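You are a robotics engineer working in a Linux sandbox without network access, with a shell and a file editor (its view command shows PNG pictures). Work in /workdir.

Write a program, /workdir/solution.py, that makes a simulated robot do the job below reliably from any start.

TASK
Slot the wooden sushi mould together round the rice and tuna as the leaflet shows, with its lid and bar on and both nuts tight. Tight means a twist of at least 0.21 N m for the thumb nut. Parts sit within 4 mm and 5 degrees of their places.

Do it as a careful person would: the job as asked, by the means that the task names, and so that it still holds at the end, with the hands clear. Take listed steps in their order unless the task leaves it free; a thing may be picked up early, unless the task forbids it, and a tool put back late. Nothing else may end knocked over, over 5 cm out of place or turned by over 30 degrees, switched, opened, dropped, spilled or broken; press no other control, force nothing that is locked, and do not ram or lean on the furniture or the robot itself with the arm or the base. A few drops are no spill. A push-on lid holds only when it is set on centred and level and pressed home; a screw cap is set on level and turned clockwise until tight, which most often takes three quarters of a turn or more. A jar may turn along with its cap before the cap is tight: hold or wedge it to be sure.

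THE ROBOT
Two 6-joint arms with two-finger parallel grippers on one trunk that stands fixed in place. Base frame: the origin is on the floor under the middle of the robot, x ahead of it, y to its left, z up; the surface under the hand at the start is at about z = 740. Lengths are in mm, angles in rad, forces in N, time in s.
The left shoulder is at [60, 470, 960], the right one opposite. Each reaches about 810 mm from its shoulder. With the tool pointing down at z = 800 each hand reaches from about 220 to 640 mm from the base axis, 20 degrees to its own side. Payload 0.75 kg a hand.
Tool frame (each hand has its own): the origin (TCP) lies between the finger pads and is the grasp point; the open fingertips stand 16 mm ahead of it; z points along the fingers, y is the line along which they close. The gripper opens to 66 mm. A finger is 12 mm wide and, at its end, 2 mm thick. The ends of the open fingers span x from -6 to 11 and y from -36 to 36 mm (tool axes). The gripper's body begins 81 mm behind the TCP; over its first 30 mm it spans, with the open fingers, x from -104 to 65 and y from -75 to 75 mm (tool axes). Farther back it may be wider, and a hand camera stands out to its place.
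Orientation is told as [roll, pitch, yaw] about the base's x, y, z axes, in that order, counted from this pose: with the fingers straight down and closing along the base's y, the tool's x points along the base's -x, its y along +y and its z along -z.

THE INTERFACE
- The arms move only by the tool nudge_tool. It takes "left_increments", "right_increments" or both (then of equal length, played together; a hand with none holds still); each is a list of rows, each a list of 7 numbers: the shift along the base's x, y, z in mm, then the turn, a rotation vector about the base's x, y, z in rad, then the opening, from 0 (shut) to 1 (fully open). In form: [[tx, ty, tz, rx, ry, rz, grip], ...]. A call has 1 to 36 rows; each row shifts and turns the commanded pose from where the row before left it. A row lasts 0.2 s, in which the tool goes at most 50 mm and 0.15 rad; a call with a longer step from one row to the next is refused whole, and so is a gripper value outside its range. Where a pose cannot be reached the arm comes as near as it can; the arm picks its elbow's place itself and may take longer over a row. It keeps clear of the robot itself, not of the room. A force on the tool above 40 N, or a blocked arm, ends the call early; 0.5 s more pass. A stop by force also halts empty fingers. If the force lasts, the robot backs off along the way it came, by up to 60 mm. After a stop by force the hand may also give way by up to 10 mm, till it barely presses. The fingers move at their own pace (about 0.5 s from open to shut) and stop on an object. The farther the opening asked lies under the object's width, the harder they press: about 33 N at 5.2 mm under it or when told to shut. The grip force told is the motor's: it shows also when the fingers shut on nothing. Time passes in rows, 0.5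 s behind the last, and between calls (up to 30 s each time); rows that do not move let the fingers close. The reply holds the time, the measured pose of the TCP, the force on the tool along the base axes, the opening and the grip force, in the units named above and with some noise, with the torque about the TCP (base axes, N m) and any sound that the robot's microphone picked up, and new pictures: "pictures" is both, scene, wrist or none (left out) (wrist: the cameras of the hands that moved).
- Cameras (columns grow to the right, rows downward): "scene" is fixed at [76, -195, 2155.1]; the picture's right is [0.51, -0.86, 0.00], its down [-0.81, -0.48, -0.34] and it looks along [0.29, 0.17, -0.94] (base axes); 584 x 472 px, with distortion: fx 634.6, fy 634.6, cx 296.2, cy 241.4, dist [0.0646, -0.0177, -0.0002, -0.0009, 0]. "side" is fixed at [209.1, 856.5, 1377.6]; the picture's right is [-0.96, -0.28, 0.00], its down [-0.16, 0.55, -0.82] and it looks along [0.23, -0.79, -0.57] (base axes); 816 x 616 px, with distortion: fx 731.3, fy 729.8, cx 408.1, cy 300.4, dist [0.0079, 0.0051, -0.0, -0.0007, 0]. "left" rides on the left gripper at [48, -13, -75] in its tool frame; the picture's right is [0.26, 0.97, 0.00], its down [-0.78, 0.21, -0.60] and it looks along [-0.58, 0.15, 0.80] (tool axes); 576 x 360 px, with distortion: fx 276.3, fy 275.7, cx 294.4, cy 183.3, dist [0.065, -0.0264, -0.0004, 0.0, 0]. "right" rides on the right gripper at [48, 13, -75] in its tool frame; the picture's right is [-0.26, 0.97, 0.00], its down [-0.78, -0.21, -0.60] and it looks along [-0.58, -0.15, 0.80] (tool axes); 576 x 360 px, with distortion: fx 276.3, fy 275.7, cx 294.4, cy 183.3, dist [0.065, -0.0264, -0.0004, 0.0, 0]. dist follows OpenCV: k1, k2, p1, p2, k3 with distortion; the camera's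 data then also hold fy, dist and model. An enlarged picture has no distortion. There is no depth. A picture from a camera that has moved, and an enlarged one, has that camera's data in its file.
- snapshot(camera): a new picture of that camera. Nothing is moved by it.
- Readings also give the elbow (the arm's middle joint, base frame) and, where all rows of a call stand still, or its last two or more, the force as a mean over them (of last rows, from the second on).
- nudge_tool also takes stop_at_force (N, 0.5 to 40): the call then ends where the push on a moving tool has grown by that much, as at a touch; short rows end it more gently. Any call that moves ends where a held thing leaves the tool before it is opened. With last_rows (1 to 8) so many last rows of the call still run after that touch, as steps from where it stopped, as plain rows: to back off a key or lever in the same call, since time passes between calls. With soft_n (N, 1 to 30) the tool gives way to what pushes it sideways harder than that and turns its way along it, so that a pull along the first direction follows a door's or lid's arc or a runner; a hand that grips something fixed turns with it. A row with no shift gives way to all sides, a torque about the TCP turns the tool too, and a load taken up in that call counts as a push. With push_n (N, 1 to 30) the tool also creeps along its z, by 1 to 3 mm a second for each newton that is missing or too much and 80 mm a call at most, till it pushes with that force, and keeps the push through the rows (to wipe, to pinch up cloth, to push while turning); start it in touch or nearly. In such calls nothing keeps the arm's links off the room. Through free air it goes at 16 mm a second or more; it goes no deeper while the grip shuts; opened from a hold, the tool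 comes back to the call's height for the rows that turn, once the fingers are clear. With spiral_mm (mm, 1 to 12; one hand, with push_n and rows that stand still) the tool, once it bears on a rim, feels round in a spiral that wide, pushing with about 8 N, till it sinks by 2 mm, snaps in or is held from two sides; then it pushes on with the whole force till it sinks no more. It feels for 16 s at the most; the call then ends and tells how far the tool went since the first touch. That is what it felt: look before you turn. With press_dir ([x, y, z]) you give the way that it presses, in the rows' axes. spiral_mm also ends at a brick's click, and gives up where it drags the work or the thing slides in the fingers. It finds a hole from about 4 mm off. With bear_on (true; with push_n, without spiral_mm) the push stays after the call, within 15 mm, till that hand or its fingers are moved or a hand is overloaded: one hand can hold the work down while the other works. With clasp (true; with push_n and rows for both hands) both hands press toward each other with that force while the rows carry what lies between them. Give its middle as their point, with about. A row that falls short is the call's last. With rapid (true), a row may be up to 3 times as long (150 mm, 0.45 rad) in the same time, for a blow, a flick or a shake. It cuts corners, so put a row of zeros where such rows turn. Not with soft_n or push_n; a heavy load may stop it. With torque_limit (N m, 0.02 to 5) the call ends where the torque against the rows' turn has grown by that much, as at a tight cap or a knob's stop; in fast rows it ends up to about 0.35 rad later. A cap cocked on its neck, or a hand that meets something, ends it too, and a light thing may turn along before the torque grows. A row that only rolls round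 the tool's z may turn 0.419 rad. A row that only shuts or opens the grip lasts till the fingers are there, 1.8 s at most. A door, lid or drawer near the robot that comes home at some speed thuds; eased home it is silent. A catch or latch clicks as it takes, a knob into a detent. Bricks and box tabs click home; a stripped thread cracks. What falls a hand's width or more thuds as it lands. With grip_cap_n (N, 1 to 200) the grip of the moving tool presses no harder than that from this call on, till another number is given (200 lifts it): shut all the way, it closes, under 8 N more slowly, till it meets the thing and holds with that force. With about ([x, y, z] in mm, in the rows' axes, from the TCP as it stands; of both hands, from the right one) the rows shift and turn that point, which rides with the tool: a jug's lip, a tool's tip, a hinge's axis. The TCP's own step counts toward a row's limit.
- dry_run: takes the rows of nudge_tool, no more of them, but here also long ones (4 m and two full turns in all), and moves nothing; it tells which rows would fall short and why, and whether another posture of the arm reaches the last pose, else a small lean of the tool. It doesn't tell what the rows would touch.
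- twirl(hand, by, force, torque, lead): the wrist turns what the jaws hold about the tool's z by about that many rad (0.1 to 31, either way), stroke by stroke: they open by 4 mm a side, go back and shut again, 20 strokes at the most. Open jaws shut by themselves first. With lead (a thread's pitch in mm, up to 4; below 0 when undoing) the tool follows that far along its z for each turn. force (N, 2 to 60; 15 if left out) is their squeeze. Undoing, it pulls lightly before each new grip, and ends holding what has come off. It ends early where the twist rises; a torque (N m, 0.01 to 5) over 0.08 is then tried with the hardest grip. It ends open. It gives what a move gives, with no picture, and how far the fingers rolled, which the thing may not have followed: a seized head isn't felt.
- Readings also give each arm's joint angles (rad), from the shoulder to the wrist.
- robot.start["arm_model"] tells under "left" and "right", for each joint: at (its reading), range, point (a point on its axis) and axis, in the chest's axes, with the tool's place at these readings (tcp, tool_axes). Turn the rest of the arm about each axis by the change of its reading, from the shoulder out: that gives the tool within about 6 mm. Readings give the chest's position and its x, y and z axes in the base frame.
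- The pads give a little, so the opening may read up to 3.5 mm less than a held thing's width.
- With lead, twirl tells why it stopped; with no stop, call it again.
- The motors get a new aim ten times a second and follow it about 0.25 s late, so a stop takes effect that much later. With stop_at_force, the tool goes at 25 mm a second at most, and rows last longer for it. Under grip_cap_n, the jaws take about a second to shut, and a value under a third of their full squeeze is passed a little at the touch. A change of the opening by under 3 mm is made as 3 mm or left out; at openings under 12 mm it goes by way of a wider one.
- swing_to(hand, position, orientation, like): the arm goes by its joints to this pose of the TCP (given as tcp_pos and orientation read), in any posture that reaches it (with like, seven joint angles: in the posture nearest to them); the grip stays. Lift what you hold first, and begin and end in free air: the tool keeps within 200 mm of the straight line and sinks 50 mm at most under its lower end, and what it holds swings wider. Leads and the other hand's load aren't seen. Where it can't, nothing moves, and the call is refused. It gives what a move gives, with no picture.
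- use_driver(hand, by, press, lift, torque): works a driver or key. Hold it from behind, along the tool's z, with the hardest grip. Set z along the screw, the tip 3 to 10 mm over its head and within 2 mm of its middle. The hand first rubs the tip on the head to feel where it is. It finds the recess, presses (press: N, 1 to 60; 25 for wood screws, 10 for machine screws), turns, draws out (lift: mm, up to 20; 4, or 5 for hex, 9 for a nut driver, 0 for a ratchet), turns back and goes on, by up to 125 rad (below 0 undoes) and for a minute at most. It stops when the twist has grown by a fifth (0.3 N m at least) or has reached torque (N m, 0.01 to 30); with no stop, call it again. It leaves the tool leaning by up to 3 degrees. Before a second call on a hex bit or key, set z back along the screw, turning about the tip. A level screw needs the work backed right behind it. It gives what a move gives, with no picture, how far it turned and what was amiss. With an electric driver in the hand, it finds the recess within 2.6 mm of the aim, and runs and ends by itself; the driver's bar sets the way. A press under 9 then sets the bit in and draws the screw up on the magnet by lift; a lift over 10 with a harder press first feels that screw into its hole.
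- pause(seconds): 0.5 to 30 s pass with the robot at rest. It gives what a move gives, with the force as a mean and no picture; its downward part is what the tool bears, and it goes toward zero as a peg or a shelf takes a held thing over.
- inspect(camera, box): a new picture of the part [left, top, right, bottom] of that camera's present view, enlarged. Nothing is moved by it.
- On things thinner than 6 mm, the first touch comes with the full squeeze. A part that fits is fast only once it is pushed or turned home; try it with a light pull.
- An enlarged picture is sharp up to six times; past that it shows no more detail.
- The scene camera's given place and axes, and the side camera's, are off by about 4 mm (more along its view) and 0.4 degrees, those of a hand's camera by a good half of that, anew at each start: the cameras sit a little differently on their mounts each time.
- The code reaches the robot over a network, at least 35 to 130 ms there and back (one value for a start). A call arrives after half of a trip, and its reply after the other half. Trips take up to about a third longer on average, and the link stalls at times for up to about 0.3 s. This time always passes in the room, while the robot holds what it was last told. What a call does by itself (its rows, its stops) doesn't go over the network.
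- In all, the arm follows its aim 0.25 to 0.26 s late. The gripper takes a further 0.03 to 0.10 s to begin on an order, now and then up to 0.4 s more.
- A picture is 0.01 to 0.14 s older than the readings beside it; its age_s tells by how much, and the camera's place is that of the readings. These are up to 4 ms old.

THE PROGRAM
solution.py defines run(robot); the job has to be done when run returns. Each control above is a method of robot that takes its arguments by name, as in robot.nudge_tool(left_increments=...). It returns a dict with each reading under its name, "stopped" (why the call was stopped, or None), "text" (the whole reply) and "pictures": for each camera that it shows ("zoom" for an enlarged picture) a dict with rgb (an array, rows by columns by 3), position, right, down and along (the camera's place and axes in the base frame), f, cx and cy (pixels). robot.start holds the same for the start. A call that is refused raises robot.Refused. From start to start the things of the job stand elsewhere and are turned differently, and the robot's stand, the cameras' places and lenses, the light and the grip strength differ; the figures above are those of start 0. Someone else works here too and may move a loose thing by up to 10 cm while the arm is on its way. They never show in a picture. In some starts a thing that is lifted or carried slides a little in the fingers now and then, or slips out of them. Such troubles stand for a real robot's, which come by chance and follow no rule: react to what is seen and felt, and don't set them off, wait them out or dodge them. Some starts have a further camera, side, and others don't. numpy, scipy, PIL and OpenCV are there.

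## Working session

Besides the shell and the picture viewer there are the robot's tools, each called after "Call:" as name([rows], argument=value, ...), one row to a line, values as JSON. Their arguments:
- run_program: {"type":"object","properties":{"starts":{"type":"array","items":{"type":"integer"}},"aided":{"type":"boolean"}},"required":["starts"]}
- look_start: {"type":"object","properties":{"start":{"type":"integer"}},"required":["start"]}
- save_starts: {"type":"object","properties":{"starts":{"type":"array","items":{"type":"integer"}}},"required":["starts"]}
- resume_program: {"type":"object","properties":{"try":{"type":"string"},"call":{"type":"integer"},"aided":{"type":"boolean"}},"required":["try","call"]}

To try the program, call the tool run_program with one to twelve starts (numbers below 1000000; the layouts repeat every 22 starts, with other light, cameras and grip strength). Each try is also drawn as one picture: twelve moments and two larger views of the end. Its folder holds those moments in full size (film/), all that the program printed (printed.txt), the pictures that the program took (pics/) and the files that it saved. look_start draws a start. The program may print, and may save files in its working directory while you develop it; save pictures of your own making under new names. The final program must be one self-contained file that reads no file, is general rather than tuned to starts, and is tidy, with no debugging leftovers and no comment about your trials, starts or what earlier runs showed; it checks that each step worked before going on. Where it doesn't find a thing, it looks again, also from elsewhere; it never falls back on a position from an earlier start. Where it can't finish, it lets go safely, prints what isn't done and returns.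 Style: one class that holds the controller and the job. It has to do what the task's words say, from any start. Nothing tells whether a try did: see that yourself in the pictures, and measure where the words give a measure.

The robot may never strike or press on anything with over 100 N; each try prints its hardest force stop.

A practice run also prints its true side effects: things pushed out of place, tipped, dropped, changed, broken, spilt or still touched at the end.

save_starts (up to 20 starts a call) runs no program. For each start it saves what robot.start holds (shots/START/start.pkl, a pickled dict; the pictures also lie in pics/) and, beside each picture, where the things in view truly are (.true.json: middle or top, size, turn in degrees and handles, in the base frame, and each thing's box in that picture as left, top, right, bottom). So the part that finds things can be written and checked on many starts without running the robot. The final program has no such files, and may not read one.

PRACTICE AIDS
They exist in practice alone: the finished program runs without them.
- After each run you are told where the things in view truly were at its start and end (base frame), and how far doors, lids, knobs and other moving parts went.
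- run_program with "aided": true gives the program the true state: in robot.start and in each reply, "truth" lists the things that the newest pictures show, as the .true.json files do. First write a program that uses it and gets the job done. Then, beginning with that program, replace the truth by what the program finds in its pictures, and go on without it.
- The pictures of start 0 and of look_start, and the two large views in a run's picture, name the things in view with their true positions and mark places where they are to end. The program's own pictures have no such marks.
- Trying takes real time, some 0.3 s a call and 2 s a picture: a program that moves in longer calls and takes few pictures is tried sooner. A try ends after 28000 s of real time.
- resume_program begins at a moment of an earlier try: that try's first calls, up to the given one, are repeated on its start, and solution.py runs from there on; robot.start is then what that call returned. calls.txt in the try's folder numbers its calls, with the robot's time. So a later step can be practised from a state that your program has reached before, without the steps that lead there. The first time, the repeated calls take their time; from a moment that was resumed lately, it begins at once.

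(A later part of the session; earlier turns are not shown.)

```bash
cd /workdir; sed -n 420,880p dev/main.py
```

```text
POST, STUD_TOP = 126.0, 132.0


def slotted(length, slot, slot_side):
    """A wall with two cross slots, cut from above (slot_side 1) or from below (-1)."""
    spine, teeth = ((0, 24.5), (24.5, 50)) if slot_side > 0 else ((25.5, 50), (0, 25.5))
    tooth = length / 2 - slot - 6.6
    return solid([block(length, 12, *spine), block(2 * slot - 13.2, 12, *teeth)]
                 + [block(tooth, 12, *teeth, x=side * (length - tooth) / 2) for side in (-1, 1)])


def mould_base():
    pieces = [block(290, 130, 0, 2), block(288, 127, 2, 19.8, bevel=1.5), block(159, 49, 17, 28, bevel=1.5)]
    for side in (-1, 1):
        pieces += [block(120, 10, 17, 27.5, y=43 * side, bevel=1.5), block(28, 80, 17, 27.3, x=POST * side, bevel=1),
                   rod(17, 27.3, 96, POST * side), rod(8, 96, STUD_TOP, POST * side, bevel=1)]
    return solid(pieces)


def food(width):
    return {'rice': solid([block(155, width - 0.5, 0, 24, bevel=5)], creased=False, rough=1.0),
            'tuna': solid([block(76, width, 0, 11, bevel=2)], rough=0.4)}


SQUEEZED = food(44.4)
MODELS = {
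    'base': mould_base(),
    **food(46),
    'long wall': slotted(220, 86, 1),
    'end wall': slotted(110, 31, -1),
    'lid': solid([block(157, 48, 0, 14, bevel=1.5), block(70, 24, 11, 32, bevel=1.5)]),
    'bar': solid([block(290, 26, 0, 14)], [rod(9.6, 0, 14, POST * side) for side in (-1, 1)]),
    'nut': solid([rod(24, 0, 5), rod(30, 3.8, 14.8), rod(28.2, 10, 16)], [rod(8.4, 0, 16)]),
    'board': solid([block(800, 300, 0, 9, bevel=2)]),
}
CLIPS = {kind: solid([block(12, 6, 0, 6, x=span * x, y=9.5 * y) for x, y, _ in SIGNS[::2]])
         for kind, span in (('long wall', 55), ('end wall', 47))}
# How a part looks from above, largest first: its colour against the table's, the height of its widest face,
# and the turns about its length (in quarters) in which it may lie.
LOOKS = {kind: Record(colour=np.array(colour), top=top, lies=lies) for kind, (colour, top, lies) in {
    'board': ((-0.7, -0.27, -0.57), 9, [0]), 'base': ((0.45, -0.11, -0.13), 20, [0]),
    'bar': ((-0.58, 0.09, -0.05), 14, [0, 1]), 'rice': ((0.75, -0.22, -0.44), 24, [0, 1]),
    'lid': ((0.3, -0.1, -0.08), 14, [0, 2, 1, 3]), 'long wall': ((0.55, -0.12, -0.17), 50, [0, 1, 3]),
    'end wall': ((-0.04, 0.14, 0.14), 50, [0, 1, 3]), 'tuna': ((-0.65, 0.75, 0), 11, [0]),
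    'nut': ((-0.85, 0.06, 0.7), 16, [0, 2, 1, 3])}.items()}
# Where the fingers take an upright part: how far from its middle at most, and what counts as far; its width
# there, the lowest place for their tips and the top; and how hard they squeeze (N). A part that has fallen
# over is taken by its body, so far aside that the other hand can take it from there.
HOLDS = {kind: Record(**dict(zip(('reach', 'lever', 'width', 'low', 'top', 'squeeze', 'body', 'aside'), values)))
         for kind, values in {
             'rice': (20, 6, 46, 9, 24, 4, 24, 25), 'tuna': (12, 20, 46, 2.5, 11, 4, 11, 20),
             'long wall': (60, 15, 12, 40, 50, 200, 50, 40), 'end wall': (36, 7, 12, 35, 50, 200, 50, 17),
             'lid': (24, 20, 24, 19, 32, 200, 14, 50), 'bar': (120, 15, 26, 3, 14, 200, 14, 40),
             'nut': (0, 1, 30, 4, 16, 200, 16, 0)}.items()}


def seat_at(kind, place, entry, fit, slack=8.0, lead=(0, 0, 25), spin=0.0, floor=0.0, clear=0):
    """A part's place on the base.

    It comes by way of lead and is aligned within fit while it is clear of all; at the height of entry it
    begins to go in, and it has to end within slack. The fingertips stay above the floor.
    """
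    return Record(kind=kind, goal=pose(place, Z * spin), entry=entry, hover=max(entry, clear) + 4, fit=fit,
                  slack=slack, lead=np.array(lead), floor=floor)


# The leaflet's steps, in their order.
SEATS = [seat_at('rice', (0, 0, 28), 0, 0.9, 1.8),
         *[seat_at('tuna', (38.8 * side, 0, 52), 0, 0.9, 2.2, (8 * side, 0, 25)) for side in (1, -1)],
         *[seat_at('long wall', (0, 31 * side, 20), 8, 0.7, 2.2, lead=(0, 12 * side, 40), floor=64.5) for side in (1, -1)],
         *[seat_at('end wall', (86 * side, 0, 20), 25, 0.8, spin=np.pi / 2, floor=66, clear=50) for side in (-1, 1)],
         seat_at('lid', (0, 0, 63), 7, 0.8, 3.0),
         seat_at('bar', (0, 0, 96), 36, 0.7),
         *[seat_at('nut', (POST * side, 0, 117), 15, 0.7) for side in (-1, 1)]]
# How far down a nut is screwed, the wrist's roll to each side in a stroke, and the twist that counts as tight,
# with a margin for the wrist's friction.
THREAD, STROKE, TIGHT = 7.0, 2.7, 0.32
# What it costs to put a part down and take it anew, beside the costs of awkward grasps.
DETOUR = 6.0
# The shares of a part's edges that pictures have to bear out for it to count as found, and for the search to end.
FAIR, SURE = 0.5, 0.64
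# How many setbacks in one step end the job.
PATIENCE = 6
# How a part may shift unseen: lying on the table and when let go (in its own axes), and held (in the hand's).
NUDGED, SETTLED, SLID = spread((7, 7, 1), (1, 1, 4)), spread(4, 3), spread((5, 0.5, 5), (1, 7, 1))
# How the base may slide on the table while a part is worked into it.
JOLTED = spread((2.5, 2.5, 0), (0, 0, 0.8))
# The table under the board, with the leaflet leaning behind it (in the board's frame).
DESK = solid([block(1600, 1000, -40, 0),
              wedge(np.array([[230 * x, 400 if y > 0 else 270 + 100 * z, 135 + 135 * z] for x, y, z in SIGNS], float))])
# The robot's own deck, the room's wall to its right, and the shelf over the back of the table.
DECK = solid([block(500, 1200, 600, 825, x=-65)])
ROOM = solid([block(1200, 100, 700, 1400, x=300, y=-705)])
SHELF = solid([block(400, 1400, 1380, 1411, x=745)])


# ------------------------------------------------------------------ the arms

DOWN = np.diag([-1.0, 1.0, -1.0])
JOINTS = [0, 1, 3, 4, 5, 6]
FULL_GAP = 66.0
# How far each joint trails its command for friction and for the arm's weight, and the run it needs to slide evenly (rad).
FRICTION, SAG, RUN_UP = np.array([2.3, 14, 7.3, 2.7, 3.8, 2.2]) / 1000, np.array([0, 20, 7.5, 0, 1, 0]) / 1000, 0.012
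# What the model of the arm's errors leaves unexplained.
WANDER = spread(0.6, 0.15)
FINGERTIP = np.array([3.8, 0.0, 15.7])
# Sections through a finger: tool z, least and greatest x, inner and outer face beyond half the gap.
FINGER = np.array([[15.7, -1.2, 8.7, 0.0, 1.8], [-22, -14.0, 15.9, 3.4, 19.2],
                   [-50, -24, 29, 6, 28], [-81, -27, 26, 6, 28]])
HAND_BODY = solid([block(70, 150, -115, -81, x=-10), block(70, 44, -150, -83, x=-69),
                   block(30, 54, -112, -81, x=50), block(70, 54, -215, -115, x=-5)])
LINK = solid([block(90, 100, -45, 345)])
# The wrist in the tool's frame, how far from the shoulder it may go, and the elbow's least bend.
WRIST, STRETCH, LEAST_BEND = np.array([0, 0, -199.7]), 592.0, 0.31
# How much wider than a part the fingers open to take it, and to let it go.
OPENING, RELEASE = 16, 5


@functools.lru_cache(maxsize=None)
def fingers(gap, blunt=0.0):
    """Both fingers at this opening, less so many mm of the tips, which may brush what is near."""
    sections = FINGER.copy()
    sections[0] += blunt * (FINGER[1] - FINGER[0]) / (FINGER[0, 0] - FINGER[1, 0])
    return solid([wedge(np.array([[ends[z][1 + x], side * (gap / 2 + ends[z][3 + y]), ends[z][0]]
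                                  for x, y, z in SIGNS.clip(0)]))
                  for ends in zip(sections, sections[1:]) for side in (-1, 1)], creased=False)


def pinch(place, spin, pitch, roll=0.0):
    """A hand from above with its TCP at this place; pitch turns it about its closing line, roll across that."""
    return pose(place, Z * spin) @ pose(turn=X * roll) @ pose(turn=Y * pitch) @ pose(turn=DOWN)


def rank(part):
    return list(LOOKS).index(part.name)


def spins(kind):
    """The turns about its upright that leave a part looking the same."""
    count = 16 if kind == 'nut' else 2
    return np.arange(count) * 2 * np.pi / count


@functools.lru_cache(maxsize=None)
def grasps(kind, quarters=0):
    """Ways to take a part that lies so: the hand's pose in its frame before and after the fingers square it."""
    hold, found = HOLDS[kind], []
    pitches, rolls = np.linspace(-0.75, 0.75, 11), (0, -0.1, 0.1, -0.2, 0.2, -0.3, 0.3, -0.45, 0.45)
    frame, width, top, turns = np.eye(4), hold.width, hold.top, spins(kind)
    lows, shifts = {hold.low, top - 5.5 if 'wall' in kind else hold.low}, np.unique(np.linspace(-hold.reach, hold.reach, 9))
    if quarters:
        width, top = np.roll((round(MODELS[kind].size[1]), hold.body), quarters).tolist()
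        frame = pose(Z * hold.body / 2, -X * quarters * np.pi / 2) @ pose(-Z * top / 2)
        lows, shifts = {max(top - 16, 3), top - 6}, {0, -hold.aside, hold.aside, -hold.reach, hold.reach}
        turns = (0, np.pi) if quarters % 2 else turns
    elif kind == 'nut':
        pitches, rolls = np.linspace(-1.5, 1.5, 21), (0,)
    for spin, pitch, roll, shift, low in itertools.product(turns, pitches, rolls, shifts, lows):
        height, tips = low + 2.5 * abs(pitch) + abs(roll) * (width + OPENING) / 2, FINGERTIP
        if roll and height + abs(roll) * width / 2 > top - 2:
            continue
        if kind == 'nut' and not quarters:
            height, tips = 9.5, FINGERTIP * (min(abs(pitch) / 0.3, 1), 0, 1) - 5.5 * Z
        askew, square = (frame @ pinch((shift, 0, height), spin, pitch, each) @ pose(-tips) for each in (roll, 0))
        cost = 4 * pitch ** 2 + 15 * abs(roll) + abs(shift) / hold.lever + 9 * (low > min(lows))
        found += [Record(askew=askew, square=square, pitch=pitch, roll=roll, width=width, quarters=quarters,
                         aside=abs(shift) >= hold.aside, gap=width + opening, cost=cost + OPENING - opening)
                  for opening in ((OPENING,) if roll else (OPENING, OPENING // 2))]
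    return found


def within_reach(hand):
    """A hand's pose in its shoulder's frame, shifted level as far as the arm's length demands."""
    wrist = apply(hand, WRIST)
    excess = norm(wrist[:2]) - np.sqrt(max(STRETCH ** 2 - wrist[2] ** 2, 0))
    return pose(-max(excess, 0) * unit(wrist * (1, 1, 0))) @ hand


def forward(chain, angles):
    """The tool's pose, its steps per joint turn (in its own axes), and the joints' places."""
    frame, axes, places = np.eye(4), [], []
    for axis, point, turn in zip(chain.axes, chain.points, angles - chain.home):
        axes.append(frame[:3, :3] @ axis)
        places.append(apply(frame, point))
        rotation = cv2.Rodrigues(axis * turn)[0]
        frame = frame @ pose(point - rotation @ point, rotation)
    frame, axes, places = frame @ chain.tool, np.array(axes), np.array(places)
    return frame, np.r_[(np.cross(axes, frame[:3, 3] - places) @ frame[:3, :3]).T, (axes @ frame[:3, :3]).T], places


def solve(chain, frame, angles=None):
    """The joint angles that bring the tool to the pose, or as near as they can."""
    angles = (chain.home if angles is None else angles).copy()
    scale = np.repeat((1.0, 200.0), 3)
    for _ in range(40):
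        reached, jacobian, _ = forward(chain, angles)
        jacobian = jacobian * scale[:, None]
        step = np.linalg.solve(jacobian.T @ jacobian + np.eye(6), jacobian.T @ (offset(reached, frame) * scale))
        angles += step * min(1.0, 0.4 / (np.abs(step).max() + 1e-12))
        angles[2] = max(angles[2], chain.limits[2, 0])
        if np.abs(step).max() < 1e-5:
            break
    angles[5] = wrap(angles[5])
    return angles


# ------------------------------------------------------------------ the controller and the job

class MouldBuilder:
    """Assembles the sushi mould.

    One Kalman filter holds the poses of all parts and cameras and the errors of the arms' joints.
    Every picture corrects it through the parts' edges, and every move is planned from it.
    """

    def __init__(self, robot):
        self.robot, self.reply = robot, robot.start
        self.random = np.random.default_rng(0)
        self.state, self.doubt = np.zeros(0), np.zeros((0, 0))
        self.lost = [self.add_node(kind, None, np.eye(4), spread(0, 0), model=MODELS[kind], seat=None, done=False,
                                   doubtful=False, failures=0)
                     for kind in LOOKS for _ in range(max(1, sum(seat.kind == kind for seat in SEATS)))]
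        self.parts, self.clips, (self.board, self.base) = [], [], self.lost[:2]
        self.calibrated, self.tries = False, collections.Counter()
        self.board.rest, self.base.rest = pose(turn=-Z * np.pi / 2), pose(turn=Z * np.pi / 2)
        self.left, self.right = self.arms = [self.add_arm(name) for name in ('left', 'right')]
        self.scene = self.add_camera('scene', None, spread((3, 3, 6), 0.3))

    # -------------------------------------------------------------- what is known

    def add_unknowns(self, doubt):
        slot = slice(len(self.state), len(self.state) + len(doubt))
        self.state, self.doubt = np.r_[self.state, np.zeros(len(doubt))], np.pad(self.doubt, (0, len(doubt)))
        self.doubt[slot, slot] = doubt
        return slot

    def add_node(self, name, parent, rest, doubt, **more):
        return Record(slot=self.add_unknowns(doubt), name=name, parent=parent, rest=rest, chain=None, **more)

    def add_camera(self, name, arm, doubt):
        lens = make_view(self.robot.start['pictures'][name])
        lens.image = lens.rgb = None
        return self.add_node(name, arm, inverse(arm.reading) @ lens.frame if arm else lens.frame, doubt, lens=lens)

    def add_arm(self, name):
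        model = self.reply['arm_model'][name]
        home, points, axes, limits = (np.array(model[key])[JOINTS] for key in ('at', 'point', 'axis', 'range'))
        shoulder = points[1]
        stand = self.add_node('stand', None, pose(shoulder + self.reply['chest position']), spread(4, 0.4))
        arm = self.add_node(name, stand, np.eye(4), WANDER, side=np.sign(shoulder[1]), grip=1.0, held=None, grasp=None)
        tool = pose(model['tcp'] - shoulder, Rotation.from_matrix(np.transpose(model['tool_axes'])).as_matrix())
        arm.chain = Record(home=home, points=points - shoulder, axes=unit(axes), limits=limits, tool=tool)
        arm.bias = self.add_unknowns(np.diag([0.02, 0.02, 0.02, 0.05, 0.05, 0.04]) ** 2)
        self.read(arm)
        arm.shoulder = stand.rest[:3, 3]
        arm.trim, arm.way = -SAG, np.ones(6)
        self.lose_track(arm)
        arm.camera = self.add_camera(name, arm, spread(2.2, 0.25))
        return arm

    def read(self, arm):
        """Takes over the arm's readings from the last reply."""
        turn = Rotation.from_euler('xyz', self.reply[arm.name + '_orientation']).as_matrix()
        arm.reading, arm.gap = pose(self.reply[arm.name + '_tcp_pos'], turn @ DOWN), self.reply[arm.name + '_finger_gap']
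        arm.angles = solve(arm.chain, inverse(arm.parent.rest) @ arm.reading,
                           np.array(self.reply[arm.name + '_joint angles'])[JOINTS])

    def locate(self, node):
        """A node's pose, and how it steps (in its own axes) with each unknown."""
        if node is None:
            return np.eye(4), np.zeros((6, len(self.state)))
        frame, steps = self.locate(node.parent)
        if node.chain:
            tool, jacobian, _ = forward(node.chain, node.angles + self.state[node.bias])
            frame, steps = frame @ tool, carried(tool) @ steps
            steps[:, node.bias] += jacobian
        own = moved(node.rest, self.state[node.slot])
        steps = carried(own) @ steps
        steps[:, node.slot] += np.eye(6)
        return frame @ own, steps

    def where(self, node):
        return self.locate(node)[0]

    def relation(self, one, two):
        """The second node's pose in the frame of the first, and its steps."""
        (first, first_steps), (second, second_steps) = self.locate(one), self.locate(two)
        frame = inverse(first) @ second
        return frame, second_steps - carried(frame) @ first_steps

    def loosen(self, node, doubt):
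        self.doubt[node.slot, node.slot] += doubt

    def jolt(self, share=1.0):
        """Allows for the base's sliding on the table, and its parts' shifting, while something is worked into it."""
        self.loosen(self.base, JOLTED * share)
        for part in self.parts:
            self.loosen(part, SETTLED / 100 * share * part.done)

    def attach(self, part, parent):
        """From now on the part moves with this parent."""
        change = np.eye(len(self.state))
        part.rest, change[part.slot] = self.relation(parent, part)
        part.parent, self.state[part.slot] = parent, 0
        self.doubt = change @ self.doubt @ change.T

    def place(self, part, parent, frame, doubt):
        """Forgets where the part was, and takes it to have this pose on this parent."""
        part.parent, part.rest, self.state[part.slot] = parent, frame, 0
        self.doubt[part.slot] = self.doubt[:, part.slot] = 0
        self.loosen(part, doubt)

    def relations(self, camera, parts):
        frames, steps = zip(*(self.relation(camera, part) for part in parts))
        return frames, np.concatenate(steps)

    def correct(self, camera, parts, fit, doubt):
        """Takes fitted poses into the filter; doubt is what the fit started from."""
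        steps, before = self.relations(camera, parts)[1], self.state
        gain = self.doubt @ steps.T @ np.linalg.inv(doubt)
        for _ in range(3):
            miss = np.concatenate([offset(*pair) for pair in zip(self.relations(camera, parts)[0], fit.frames)])
            self.state = before + gain @ (miss + steps @ (self.state - before))
        doubt = self.doubt + gain @ (fit.doubt - doubt) @ gain.T
        self.doubt = (doubt + doubt.T) / 2

    # -------------------------------------------------------------- looking

    def arm_solids(self, arm, angles=None, jaws=None):
        """The fingers, the hand's body, the forearm and the upper arm as (solid, pose), now or at these readings."""
        stand = self.where(arm.parent)
        tool, _, places = forward(arm.chain, (arm.angles if angles is None else angles) + self.state[arm.bias])
        hand, places = stand @ moved(tool, self.state[arm.slot]), apply(stand, places)
        solids = [(jaws or fingers(round(arm.gap)), hand), (HAND_BODY, hand)]
        for start, end in (places[[2, 4]], places[[1, 2]]):
            along = unit(end - start)
            side = unit(np.cross(along, Z) + 1e-6 * Y)
            solids.append((LINK, pose(start, np.c_[np.cross(side, along), side, along])))
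        return solids

    def blockers(self, camera):
        """What may hide an edge from this camera: (owner, solid, inverse pose, margin)."""
        found = [(part, part.model, self.where(part), -0.2) for part in self.parts if part is not self.board]
        found += [(camera, SHELF, np.eye(4), 0)] * (camera is self.scene)
        for arm in self.arms:
            solids = self.arm_solids(arm)
            found += [(arm, *solids[0], 1.2)] if arm is camera.parent else [(arm, *each, 4.0) for each in solids]
        return [(owner, model, inverse(frame), margin) for owner, model, frame, margin in found]

    def in_view(self, view, camera, part, edges, blockers):
        """Which of these points of the part lie in the picture, with nothing in front of them."""
        points, frame = apply(self.where(part), edges[:, :3]), self.where(camera)
        shown, points = in_picture(view, apply(inverse(frame), points)), points + 2 * unit(frame[:3, 3] - points)
        for owner, model, back, margin in blockers:
            if owner is not part:
                shown[shown] = ~hides(model, apply(back, frame[:3, 3]), apply(back, points[shown]), margin)
        return shown

    def visible_edges(self, view, camera, part, blockers):
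        """The part's edges that this picture should show, some pixels apart."""
        frame = self.relation(camera, part)[0]
        edges = outline(part.model, inverse(frame)[:3, 3])
        edges = edges[self.in_view(view, camera, part, edges, blockers)]
        ends = [project(view, apply(frame, edges[:, :3] + reach * edges[:, 3:6])) for reach in (0, SPACING)]
        return edges[np.diff(np.cumsum(norm(ends[1] - ends[0])) // 5, prepend=0) > 0]

    def whole_edges(self, view, camera, part):
        """The visible edges of a part and of all that is fitted to it, as if they were one solid's."""
        blockers = self.blockers(camera)
        found = self.visible_edges(view, camera, part, blockers)
        for each in self.parts:
            if each.parent is part and each.done:
                edges, frame = self.visible_edges(view, camera, each, blockers), self.relation(part, each)[0]
                found = np.r_[found, np.c_[apply(frame, edges[:, :3]), edges[:, 3:6] @ frame[:3, :3].T,
                                           edges[:, 6] + found[:, 6].max(initial=0) + 1, edges[:, 7] + 0.3]]
        return found

    def match(self, view, camera, parts, edges):
        """Fits these parts together; takes in those that the picture bears out, and returns them."""
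        while parts:
            frames, steps = self.relations(camera, parts)
            doubt = steps @ self.doubt @ steps.T + block_diag(*[spread(0.1, 0.05)] * len(parts))
            fit = fit_edges(view, frames, edges, doubt, self.random)
            self.note(view, camera, parts, frames, edges, fit)
            # The base and what is on it stand or fall together.
            mould = np.array([len(each) * (self.base in (part, part.parent)) for part, each in zip(parts, edges)])
            good = (fit.support > 0.45) | [part is self.base for part in parts]
            good &= (mould == 0) | (fit.support @ mould > 0.43 * mould.sum())
            if good.all():
                self.correct(camera, parts, fit, doubt)
                break
            parts, edges = (list(itertools.compress(each, good)) for each in (parts, edges))
        return parts

    def examine(self, view, camera, parts):
        """Fits all of these parts that show well enough; returns those found, and those missed."""
        blockers = self.blockers(camera)
        edges = [self.visible_edges(view, camera, part, blockers) for part in parts]
        shown = [len(each) >= 15 for each in edges]
        parts, edges = (list(itertools.compress(each, shown)) for each in (parts, edges))
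        found = self.match(view, camera, parts, edges)
        return found, [part for part in parts if part not in found]

    def find_fingertips(self, arm, view):
        """Learns how the camera sits on the open hand."""
        tips = self.add_node('fingertips', arm, np.eye(4), spread(0.05, 0.01), model=fingers(FULL_GAP))
        edges = self.visible_edges(view, arm.camera, tips, [])
        return self.match(view, arm.camera, [tips], [edges[edges[:, 2] > -15]])

    def note(self, *a):
        pass

    def log(self, *a):
        pass

    def film(self, *a):
        pass

    def photograph(self, camera, points=None):
        """A new picture, enlarged round these points."""
        lens = camera.lens
        middle, half = lens.size / 2, lens.size / 2
        if points is not None:
            pixels = project(lens, apply(inverse(self.where(camera)), points)).clip(0, lens.size)
            half = half * np.clip((np.ptp(pixels, axis=0) / lens.size).max() + 0.03, 1 / 6, 1)
            middle = ((pixels.min(0) + pixels.max(0)) / 2).clip(half, lens.size - half)
        box = [int(each) for each in (*(middle - half), *(middle + half))]
        return make_view(self.robot.inspect(camera=camera.name, box=box)['pictures']['zoom'])

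    def corners(self, parts, margin=0):
        return np.concatenate([apply(self.where(part), part.model.box + margin * SIGNS) for part in parts])

    def reconsider(self, view, camera, part, doubt):
        """Whether the picture shows the part; None if too little of it is in view.

        The part is taken to have shifted, within this doubt, if that fits clearly better.
        """
        edges = [self.whole_edges(view, camera, part)]
        if len(edges[0]) < 15:
            return None
        frames, steps = self.relations(camera, [part])
        known = steps @ self.doubt @ steps.T + spread(0.1, 0.05)
        stayed, shifted = (fit_edges(view, frames, edges, known + doubt * share, self.random) for share in (0.01, 1))
        self.note(view, camera, [part], frames, edges, stayed)
        self.note(view, camera, [part], frames, edges, shifted)
        best, still = max(stayed.support[0], shifted.support[0]), bool(stayed.support[0] > 0.45)
        if part in self.loose() and part.parent is self.board and best < 0.7 and self.displaced(part, [(camera, view)], best):
            return False
        if shifted.support[0] < max(FAIR, stayed.support[0] + (0.15 if still else 0.1)) or len(edges[0]) < 30:
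            if part.parent is not camera.parent or camera is self.scene:
                self.match(view, camera, [part], edges)
            return still
        self.loosen(part, doubt)
        self.correct(camera, [part], shifted, known + doubt)
        self.loosen(part, doubt / 30)
        return True

    def look(self, camera, points=None):
        """Corrects all parts by a new picture; returns those that it should show and doesn't."""
        return self.examine(self.photograph(camera, points), camera, self.parts)[1]
```

```bash
cd /workdir; sed -n 880,1320p dev/main.py
```

```text
        return self.examine(self.photograph(camera, points), camera, self.parts)[1]

    def sight(self, camera, part, doubt, points=None):
        """Corrects all parts by a new picture; tells whether it shows this one, which may have shifted."""
        view = self.photograph(camera, points)
        self.examine(view, camera, [each for each in self.parts if part not in (each, each.parent)])
        return self.reconsider(view, camera, part, doubt)

    # -------------------------------------------------------------- searching

    def free_pixels(self, view, camera):
        """The pixels that show the table or the board, for all that is known."""
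        frame, pixels = self.where(camera), np.dstack(np.meshgrid(*(np.arange(2, size, 4) for size in view.size)))
        rays = np.dstack([(pixels - view.centre) / view.f, np.ones(pixels.shape[:2])]).reshape(-1, 3) @ frame[:3, :3].T
        points = frame[:3, 3] + rays * (TABLE + 1 - frame[2, 3]) / rays[:, 2:].clip(max=-0.01)
        solids = [(model, back, margin + 1) for owner, model, back, margin in self.blockers(camera)
                  if owner.parent not in self.lost] + [(DECK, np.eye(4), 0)]
        solids += [(DESK, inverse(lifted(self.where(self.board), -15)), 0)] if self.board in self.parts else []
        hidden = np.any([hides(model, apply(back, frame[:3, 3]), apply(back, points), margin)
                         for model, back, margin in solids], 0)
        return cv2.resize(1 - hidden.reshape(pixels.shape[:2]).astype(np.float32), tuple(view.size))

    def relief(self, *but):
        """The height of all that is known over each cell of the table, but for these parts."""
        heights = np.zeros(GRID.shape[:2], np.float32)
        for model, frame in self.obstacles(*but):
            corners = apply(frame, model.box)[:, :2]
            near = ((GRID >= corners.min(0)) & (GRID <= corners.max(0))).all(-1)
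            heights[near] = np.maximum(heights[near], tops(model, frame, GRID[near]))
        return heights

    def overview(self, camera):
        """Corrects the known parts by a new picture of the table, and returns it."""
        points = np.array([[x, y, TABLE] for x in (190, 740) for y in (-600, 600)]) if camera is self.scene else None
        view = self.photograph(camera, points)
        self.examine(view, camera, [part for part in self.parts if part.parent not in self.lost])
        view.frame, view.free = self.where(camera), self.free_pixels(view, camera)
        return view

    def clues(self, view, part):
        """Where the colours of an overview may show the part."""
        look, last, found = LOOKS[part.name], heading(self.where(part)[:, 0]), []
        pixels = view.free * likeness(view, view.frame, view.free, look.colour)
        for quarters in look.lies:
            length, width, height = part.model.size[[0, 2, 1] if quarters % 2 else [0, 1, 2]]
            cells = from_above(view, view.frame, pixels, (height if quarters else look.top) + 5 * (part is not self.board))
            found += [Record(score=score * (0.8 if quarters and part.name != 'nut' else 1), place=np.array([x, y, TABLE]),
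                             turn=last + wrap(turn - last, np.pi), quarters=quarters, scatter=7)
                      for score, x, y, turn in blots(cells, length, width, part.name == 'nut' and quarters % 2 == 0)]
        found.sort(key=lambda clue: -clue.score)
        self.log('  clues', part.name, [(round(float(c.score), 2), c.place[:2].round().tolist(), c.quarters) for c in found[:4]])
        return [clue for clue in found[:6] if clue.score > max(0.14, 0.5 * found[0].score)]

    def rests(self, part, places, turns):
        """The poses in which the part comes to rest on all else, from these turns with its middle over these places."""
        relief = self.relief(part, *(each for each in self.parts if each.parent is part))
        return settle(part.model, places, np.broadcast_to(turns, (len(places), 3, 3)), -widened(-relief, CELL), self.random)

    def restings(self, part, clues, views):
        """Unlike poses in which the part may rest near the clues: their own, then others as the colours favour them."""
        model, look, count = part.model, LOOKS[part.name], 1200 // len(clues)
        starts = [[*clue.place, clue.quarters * np.pi / 2, 0, clue.turn] for clue in clues]
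        for clue, start in zip(clues, list(starts)):
            more = start + self.random.standard_normal((count, 6)) * (*[clue.scatter] * 3, 0.35, 0.1, 2 * clue.scatter / model.size[0])
            starts += list(more + np.outer(self.random.choice(look.lies, count) - clue.quarters, np.r_[0 * X, X * np.pi / 2]))
        places, angles = np.hsplit(np.array(starts), 2)
        frames = self.rests(part, places, Rotation.from_euler('xyz', angles).as_matrix())
        turns, middles, scores = frames[:, :3, :3], frames[:, :3] @ (*model.middle, 1), np.zeros(len(frames))
        points = 0.85 * (model.stuff - model.middle) @ turns.transpose(0, 2, 1) + middles[:, None]
        for view in views:
            colours = sample(likeness(view, view.frame, view.free, look.colour), project(view, apply(inverse(view.frame), points)))
            scores += (colours.mean(1) - 0.2).clip(0) * (np.abs(unit(view.frame[:3, 3] - middles[0]) @ turns) @ (1 / model.size))
        scores[:len(clues)] = np.inf
        marks = np.stack([middles * (1, 1, 3), turns[..., 0] * (1, 1, 3) * (model.size[0] - model.size[1]) / 2, 70 * turns[..., 2]], 1)
        left = np.array([lie(frame) in look.lies for frame in frames])
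        for index in np.argsort(-scores, kind='stable'):
            if left[index]:
                left &= norm(marks - marks[index]).max(1) > 15
                yield frames[index]

    def lying(self, part, frame, lean=0.0):
        """A guess that the part lies about so, as (parent, pose there, doubt); the more it leans, the less sure."""
        lean = max(lean, min(0.25 * leaning(frame) + 0.08 * bool(lie(frame)), 0.12))
        middle, half = apply(frame, part.model.middle), part.model.size[0] / 2
        across = carried(inverse(pose(middle, Z * heading(frame[:, 0]))) @ frame)
        turns = 0.01 + np.array([lean, lean * min(40 / half, 1), np.clip(6 / half, 0.05, 0.12)])
        doubt = across @ spread((7, 5, 0.5 + 20 * lean), np.degrees(turns)) @ across.T
        return self.board, inverse(self.where(self.board)) @ frame, doubt

    def weigh(self, part, sights):
        """Corrects the part by each of these pictures in turn; returns the share of its edges that they bear out."""
        borne, shown = 0, 10
        for camera, view in sights:
            edges = [self.whole_edges(view, camera, part)]
            if len(edges[0]) >= 15:
                frames, steps = self.relations(camera, [part])
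                doubt = steps @ self.doubt @ steps.T + spread(0.1, 0.05)
                fit = fit_edges(view, frames, edges, doubt, self.random)
                borne, shown = borne + fit.support[0] * len(edges[0]), shown + len(edges[0])
                if borne < 0.36 * shown:
                    break
                if fit.support[0] > 0.4:
                    self.correct(camera, [part], fit, doubt)
        return borne / shown

    def trial(self, part, guess, sights):
        """What these pictures make of a guess at the part's pose. What is known stays as it is."""
        kept = self.state.copy(), self.doubt.copy(), part.parent, part.rest
        self.place(part, *guess)
        merit = self.weigh(part, sights)
        frame, steps = self.relation(part.parent, part)
        found = Record(merit=merit, guess=(part.parent, frame, steps @ self.doubt @ steps.T), frame=self.where(part), sights=sights)
        self.state, self.doubt, part.parent, part.rest = kept
        return found

    def sights(self, cameras, points):
        return [(camera, self.photograph(camera, points)) for camera in cameras]

    def search_near(self, part, clues, view, closely):
        """The best find near these clues from an overview; looking closely, both hands' cameras help."""
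        cameras, views, place = [self.scene], [view], clues[0].place
        if closely:
            for arm in sorted(self.arms, key=lambda each: norm(each.shoulder - place)):
                self.look_from(arm, place + 40 * Z)
            cameras += [arm.camera for arm in self.arms]
            views += [self.overview(arm.camera) for arm in self.arms]
            clues = clues + [clue for each in views[1:] for clue in self.clues(each, part)[:2] if norm(clue.place - place) < 100]
        if part is self.board:
            frames = [level(part.model, clue.place, clue.turn) for clue in clues]
            guesses = [(None, frame, spread((20, 20, 2), (0.2, 0.2, 3))) for frame in frames]
        else:
            frames = list(itertools.islice(self.restings(part, clues, views), 200 if closely else 10))
            guesses = [self.lying(part, frame, 0.08 * closely) for frame in frames]
        if part.parent:
            seats = [self.where(self.base) @ seat.goal for seat in SEATS if seat.kind == part.name and not self.occupant(seat)]
            guesses[:0] = [self.lying(part, frame, 0.1) for frame in (self.where(part), *seats)
                           if min(norm(frame[:2, 3] - clue.place[:2]) for clue in clues) < 80]
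        points = np.concatenate([apply(frame, part.model.box + 20 * SIGNS) for frame in frames[:40]])
        sights, finds = self.sights(cameras, points), []
        for guess in guesses:
            finds.append(self.trial(part, guess, sights))
            best = max(finds, key=lambda find: find.merit)
            if best.merit > SURE and (len(finds) > 15 if closely else not lie(best.frame)):
                break
        self.log('  searched', len(finds), finds.index(best), np.sort([find.merit for find in finds])[::-1][:6].round(2).tolist())
        for _ in range(3 * (part is not self.board)):
            twins = [self.trial(part, self.lying(part, frame, 0.04 * closely), sights) for frame in self.twins(part, best.frame)]
            before, best = best, max([best, *twins], key=lambda find: find.merit)
            if best.merit < before.merit + 0.03:
                break
        return best

    def twins(self, part, frame):
        """Poses that look much like this one: shifted along its long edges, turned over, or tipped the other way."""
        middle = frame @ pose(part.model.middle)
        along = np.outer((-0.2, -0.1, 0.1, 0.2), part.model.size[0] * frame[:3, 0])
        nudges = 12 * np.array([X, -X, Y, -Y])
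        rests = self.rests(part, middle[:3, 3] + np.r_[along, nudges], frame[:3, :3])
        found = [*(pose(shift) @ frame for shift in along), middle @ pose(turn=X * np.pi) @ pose(-part.model.middle),
                 *rests[:4], *(pose(-nudge) @ each for nudge, each in zip(nudges, rests[4:]))]
        return [each for each in found if lie(each) in LOOKS[part.name].lies]

    def search(self, part, clues, view, closely):
        """Follows up the clues to a lost part, the best first, and takes the best find if it will do."""
        finds = []
        while clues and not any(find.merit > SURE for find in finds):
            best = max(clues, key=lambda clue: clue.score)
            near = [clue for clue in clues if norm(clue.place - best.place) < 30 + clue.scatter + best.scatter]
            clues = [clue for clue in clues if clue not in near]
            finds.append(self.search_near(part, near, view, closely))
            finds[-1].worth = finds[-1].merit + best.score / 3
            if closely:
                self.park_both()
            self.log('  find', finds[-1].merit, best.score, apply(finds[-1].frame, part.model.middle), finds[-1].frame[:3, 2].round(2).tolist())
        found = max((find for find in finds if find.merit > FAIR), key=lambda find: find.worth, default=None)
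        if found:
            self.place(part, *found.guess)
            self.weigh(part, found.sights[:1])
            self.lost.remove(part)
            self.parts, part.doubtful = sorted([*self.parts, part], key=rank), not closely and lie(found.frame) > 0
            self.log('FOUND', part.name, 'closely' * closely, apply(self.where(part), part.model.middle), 'merit', found.merit, 'up', self.where(part)[:3, 2].round(2).tolist(), self.versus(part))
            self.film(part)

    def displaced(self, part, sights, merit):
        """Whether the pictures fit the part clearly better than with this merit when it is shifted along its length."""
        frame = self.where(part)
        finds = [self.trial(part, self.lying(part, frame @ pose(X * part.model.size[0] * share)), sights)
                 for share in np.linspace(-0.4, 0.4, 9)]
        self.log('  displaced?', merit, [(round(float(f.merit), 2), round(offset(frame, f.frame)[0])) for f in finds if f.merit > merit - 0.05])
        return any(find.merit > max(merit + 0.04, FAIR) and abs(offset(frame, find.frame)[0]) > 10 for find in finds)

    def versus(self, *a):
        pass

    def lose(self, part):
        self.log('LOST', part.name)
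        self.attach(part, self.board)
        self.parts.remove(part)
        part.seat, part.done = None, False
        self.lost = sorted([*self.lost, part], key=rank)

    # -------------------------------------------------------------- moving

    def other(self, arm):
        return self.right if arm is self.left else self.left

    def aim(self, arm, hand, near=None):
        """The joint readings at which the hand truly has this pose."""
        local = inverse(self.where(arm.parent)) @ hand @ inverse(moved(arm.rest, self.state[arm.slot]))
        return solve(arm.chain, local, near) - self.state[arm.bias]

    def take(self, reply):
        """Takes in a move's reply; the farther a hand has gone, the less is known of its place."""
        self.reply = reply
        for arm in self.arms:
            before = arm.reading
            self.read(arm)
            gone = norm(offset(before, arm.reading) * np.repeat((1, 150), 3))
            kept = np.exp(-(gone + 15 * (gone > 0.3)) / 400)
            self.state[arm.slot] *= kept
            self.doubt[arm.slot] *= kept
            self.doubt[:, arm.slot] *= kept
            self.loosen(arm, (1 - kept ** 2) * WANDER)

    def row(self, arm, frame):
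        """The row that takes the commanded pose on to this one. The robot rounds rows to 0.1 mm and 0.01 degree."""
        shift, turn = (frame - arm.sent)[:3, 3].round(1), np.radians(np.degrees(rotvec(frame @ inverse(arm.sent))).round(2))
        arm.sent = pose(arm.sent[:3, 3] + shift, (pose(turn=turn) @ arm.sent)[:3, :3])
        return [*shift.tolist(), *turn.tolist(), arm.grip]

    def send(self, commands, **options):
        """Plays joint commands, given for each arm that moves, as rows. False if they were cut short."""
        rows = {arm: [] for arm in commands}
        for angles in zip(*commands.values()):
            ends = [forward(arm.chain, each)[0] for arm, each in zip(commands, angles)]
            steps = [offset(arm.sent, end) for arm, end in zip(commands, ends)]
            count = int(max(max(norm(step[:3]) / 46, norm(step[3:]) / 0.14) for step in steps)) + 1
            for arm, start, step in zip(commands, [arm.sent for arm in commands], steps):
                rows[arm] += [self.row(arm, moved(start, step * (index + 1) / count)) for index in range(count)]
        for first in range(0, len(rows[arm]), 36):
            self.take(self.robot.nudge_tool(**options, **{
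                arm.name + '_increments': each[first:first + 36] for arm, each in rows.items()}))
            if self.reply['stopped'] or 'out of reach' in self.reply['text']:
                for arm in commands:
                    self.lose_track(arm)
                return False
        return True

    def lose_track(self, arm):
        """After a call that ends by itself, the commanded pose is known only to be near the measured one."""
        arm.target = arm.stuck = arm.angles
        arm.sent, arm.anchored = forward(arm.chain, arm.angles)[0], False

    def anchor(self, arm):
        """In free air, sets the commanded pose to what it is taken to be."""
        frame = arm.parent.rest @ arm.sent
        self.take(self.robot.swing_to(
            hand=arm.name, position=frame[:3, 3].tolist(), like=np.insert(arm.angles, 2, 0).tolist(),
            orientation=Rotation.from_matrix(frame[:3, :3] @ DOWN).as_euler('xyz').tolist()))
        arm.anchored = True

    def commands(self, arm, path):
        """The commands that take the joints along the path in spite of their sag and friction."""
        commands, (lowest, highest) = [], arm.chain.limits.T
        path = np.clip(path, lowest + 0.04, highest - 0.04)
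        for angles in path:
            ahead = (angles - arm.stuck) * arm.way
            back = ahead < -0.002
            arm.way, arm.stuck = np.where(back, -arm.way, arm.way), np.where(back | (ahead > 0), angles, arm.stuck)
            commands.append((angles + arm.trim + arm.way * FRICTION).clip(lowest + 0.01, highest - 0.01))
            commands[-1][2] = max(commands[-1][2], LEAST_BEND)
        arm.target = path[-1]
        return commands

    def learn(self, arm, most):
        """Puts the joints' miss of their aim down to the arm's sag, up to so many rad."""
        miss = (arm.target - arm.angles).clip(-most, most)
        arm.trim = (arm.trim + miss - 0.55 * miss.clip(-0.004, 0.004)).clip(-0.1, 0.1)

    def follow(self, arm, path, learn=0.03, **options):
        """Takes the joints along a path; False if the arm was stopped."""
        done = self.send({arm: self.commands(arm, path)}, **options)
        self.learn(arm, learn * done)
        if arm.held and not self.holding(arm):
            raise Setback(f'the {arm.held.name} has slipped from the fingers')
        return done

    def line(self, arm, start, end, pace):
        """Joint angles from one set to another, with the hand's height changing evenly; pace is in mm a row."""
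        first, last = (forward(arm.chain, angles)[0] for angles in (start, end))
        swing = np.abs(end - start) @ (0.6, 0.4, 0.4, 0.6, 0.5, 0.6)
        count = int(max(norm(last[:3, 3] - first[:3, 3]), 300 * swing) / pace) + 1
        path = []
        for share in np.arange(1, count) / count:
            angles = start + share * (end - start)
            frame = forward(arm.chain, angles)[0]
            frame[2, 3] = first[2, 3] + share * (last[2, 3] - first[2, 3])
            path.append(solve(arm.chain, within_reach(frame), angles))
        return [*path, end]

    def go(self, arm, hand, pace=6.0, learn=0.03, **options):
        """Moves the hand straight on to a true pose nearby."""
        start, end = (forward(arm.chain, angles)[0]
                      for angles in (arm.target, self.aim(arm, self.reachable(arm, hand), arm.target)))
        step = offset(start, end)
        count, path = int(max(norm(step[:3]), 150 * norm(step[3:])) / pace) + 1, [arm.target]
        for share in np.arange(1, count + 1) / count:
            path.append(solve(arm.chain, moved(start, share * step), path[-1]))
        return self.follow(arm, path[1:], learn, **options)

    def glide(self, arm, hand, lead, learn=0.03):
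        """Comes to a pose from a little way off, slowly and with every joint sliding, which lands best."""
        end = self.aim(arm, hand, arm.angles)
        run = end - self.aim(arm, self.reachable(arm, pose(lead) @ hand), end)
        way = np.where(np.abs(run) > 0.002, np.sign(run), (1, 1, 1, -1, 1, 1))
        start = end - way * np.maximum(np.abs(run), RUN_UP)
        path = self.line(arm, arm.target, start, 10.0)
        count = max(10, round(norm(lead) / 3))
        return self.follow(arm, [*path, start, *np.linspace(start, end, count + 1)[1:]], learn)

    def wiggle(self, arm, hand, radius):
        """Moves the hand level in a rosette round a pose, which works a part past the edges that it rests on."""
        return self.follow(arm, [self.aim(arm, pose(radius * np.sin(4 * turn) * pose(turn=Z * turn)[:3, 0]) @ hand, arm.target)
                                 for turn in np.linspace(0, 2 * np.pi, 33)[1:]], learn=0)

    def reachable(self, arm, hand):
        """The pose, drawn toward the shoulder if it lies beyond the arm's reach."""
        stand = self.where(arm.parent)
        return stand @ within_reach(inverse(stand) @ hand)

    def obstacles(self, *but):
        """All that the arms must keep clear of, as (solid, pose)."""
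        found = [(DECK, np.eye(4)), (ROOM, np.eye(4))] + [(part.model, self.where(part)) for part in self.parts if part not in but]
        fixed = [(DESK, np.eye(4)), *self.clips] if self.board in self.parts else []
        return found + [(model, self.where(self.board) @ frame) for model, frame in fixed]

    def room(self, arm, angles, jaws, obstacles, load=()):
        """The arm's least clearance at these readings, with its load given as (solid, pose in the hand)."""
        solids = self.arm_solids(arm, angles, jaws)[:3]
        solids += [(model, solids[0][1] @ frame) for model, frame in load]
        return min(separation(model, other, back @ frame) - 4 * (model in (HAND_BODY, LINK))
                   for model, back in [(model, inverse(frame)) for model, frame in solids] for other, frame in obstacles)

    def low_route(self, arm, start, end):
        """Poses that take a loaded hand from one to another, as low and as seldom over other things as can be."""
        swept = np.unwrap([heading(forward(arm.chain, angles)[0][:, 1]) for angles in np.linspace(arm.angles, self.aim(arm, end), 12)])
        yaw, share = swept[-1] - swept[0], np.linspace(0, 1, 25)
        tilt = rotvec(pose(turn=-Z * yaw) @ end @ inverse(start))
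        turns = np.array([(pose(turn=Z * yaw * each) @ pose(turn=tilt * each) @ start)[:3, :3] for each in share])
        load = apply(self.relation(arm, arm.held)[0], arm.held.model.probes[::3])
        points = np.r_[load, fingers(round(arm.gap)).probes[::5], HAND_BODY.probes[::3], [WRIST]] @ turns.transpose(0, 2, 1)
        relief = widened(self.relief(arm.held), 22)

        def follow(bends):
            curves = bent(np.r_[start[:2, 3], 0], np.r_[end[:2, 3], 200], bends, len(share))
            places, stages = curves * (1, 1, 0), (curves[..., 2] / 200 * (len(share) - 1)).round().astype(int).clip(0, len(share) - 1)
            swept = points[stages] + places[..., None, :]
            ground = over(relief, swept)
            places[..., 2] = (ground - swept[..., 2]).max(-1) + 25
            falls = places[..., 2] + swept[..., :len(load), 2].min(-1) - TABLE
            risks = falls / 40 + 4 * (ground[..., :len(load)] > self.where(self.board)[2, 3] + 12).mean(-1)
            risks += ((abs(norm(swept[..., -1, :] + places * Z - arm.shoulder) - 425) - 140).clip(0) / 10) ** 2
            steps = norm(np.diff(places, axis=1)) + 100 * abs(np.diff(share[stages]) * yaw)
            return (steps * (risks[:, 1:] + risks[:, :-1])).sum(1), places, stages, steps

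        _, places, stages, steps = (each[0] for each in follow(least(lambda bends: follow(bends)[0], np.full(6, 80.0), self.random)[None]))
        places[[0, -1], 2] = np.maximum(places[[0, -1], 2], (start[2, 3], end[2, 3]))
        gone = np.r_[0, np.cumsum(norm(np.diff(places[:, :2], axis=0)) + 100 * abs(np.diff(share[stages]) * yaw))]
        places[:, 2] = (places[:, 2] - abs(gone[:, None] - gone)).max(1)
        return [pose(place, turn) for place, turn in zip(places, turns[stages])]

    def routes(self, arm, start, end):
        """Ways over the table from one pose to another, as joint angles: for a load first a low one, then ever higher ones."""
        if arm.held:
            route = [arm.angles]
            for frame in self.low_route(arm, start, end):
                route.append(self.aim(arm, self.reachable(arm, frame), route[-1]))
            if np.abs(np.diff([*route, self.aim(arm, end)], axis=0)).max() < 1:
                yield route[1:]
        for rise in range(0, 181, 30):
            height = max(start[2, 3], end[2, 3]) + rise
            up, down = (self.aim(arm, self.reachable(arm, lifted(frame, height - frame[2, 3])), near)
                        for frame, near in ((start, arm.angles), (end, self.aim(arm, end))))
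            yield [up, *self.line(arm, up, down, 25)]
            if height > 1030:
                return

    def travel(self, arm, hand):
        """Takes the hand to a pose in free air, past whatever is in the way."""
        hand, obstacles = self.reachable(arm, hand), self.obstacles(arm.held) + self.arm_solids(self.other(arm))
        load, options = [(arm.held.model, self.relation(arm, arm.held)[0])] if arm.held else [], []
        for route in self.routes(arm, self.where(arm), hand):
            options.append((min(self.room(arm, angles, None, obstacles, load) for angles in route), route))
            if options[-1][0] > 18:
                break
        room, route = max(options, key=lambda option: option[0])
        self.log('travel', arm.name, hand[:3, 3], 'room', round(room), 'try', len(options), np.array([(self.where(arm.parent) @ forward(arm.chain, q + self.state[arm.bias])[0])[:3, 3] for q in route[::4]]).round().astype(int).tolist() if arm.held else '')
        path = [arm.target]
        for angles in route:
            path += self.line(arm, path[-1], angles, 32)
        if not self.follow(arm, path[1:] + self.line(arm, path[-1], self.aim(arm, hand), 14)):
            raise Setback(f'the {arm.name} arm was stopped on its way')
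        if not arm.anchored:
            self.anchor(arm)

    def set_grip(self, arm, gap, squeeze=200):
        arm.grip = float(np.clip(gap / FULL_GAP, 0, 1))
        self.take(self.robot.nudge_tool(grip_cap_n=squeeze, **{
            arm.name + '_increments': [self.row(arm, arm.sent)] * (2 if gap else 8)}))

    def withdraw(self, arm):
        """Lifts the empty hand till its fingers have room to open fully, and opens them."""
        obstacles = self.obstacles()
        for rise in (45, 60, 75, 90):
            hand = self.reachable(arm, lifted(self.where(arm), rise))
            if self.room(arm, self.aim(arm, hand), fingers(FULL_GAP), obstacles) > 7:
                break
        self.go(arm, hand, pace=6)
        self.set_grip(arm, FULL_GAP)

    def view_pose(self, arm, target, azimuth, elevation, distance):
        """The hand's pose from which its camera sees the target just over the fingertips."""
        sight = -pose(turn=Z * azimuth)[:3, :3] @ (np.cos(elevation), 0, np.sin(elevation))
        ray = arm.camera.rest[:3, :3] @ unit(Z - 0.2 * Y)
        turn = Rotation.align_vectors([sight, unit(np.cross(Z, sight))], [ray, Y], weights=[100, 1])[0].as_matrix()
        return pose(target - sight * distance - turn @ arm.camera.rest[:3, 3], turn)

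    def stand_by(self, arm, hand):
        """Takes the open hand to this pose, unless it is there."""
        if norm(offset(self.where(arm), self.reachable(arm, hand)) * np.repeat((1, 150), 3)) > 30:
            arm.grip = 1.0
            self.travel(arm, hand)

    def look_from(self, arm, target):
        """Takes the hand to where its camera sees this point, and the scene camera still does."""
        obstacles, eye = self.obstacles() + self.arm_solids(self.other(arm)), self.where(self.scene)[:3, 3]
        options = []
        for swing, stance in itertools.product(np.linspace(-1.5, 1.5, 7), ((0.9, 330), (0.7, 450), (0.55, 600))):
            hand = self.view_pose(arm, target, heading(arm.shoulder - target) + swing, *stance)
            options.append((self.strain(arm, hand) + abs(swing) + stance[1] / 100 + self.random.random(), hand))
        for cost, hand in sorted(options, key=lambda option: option[0]):
```

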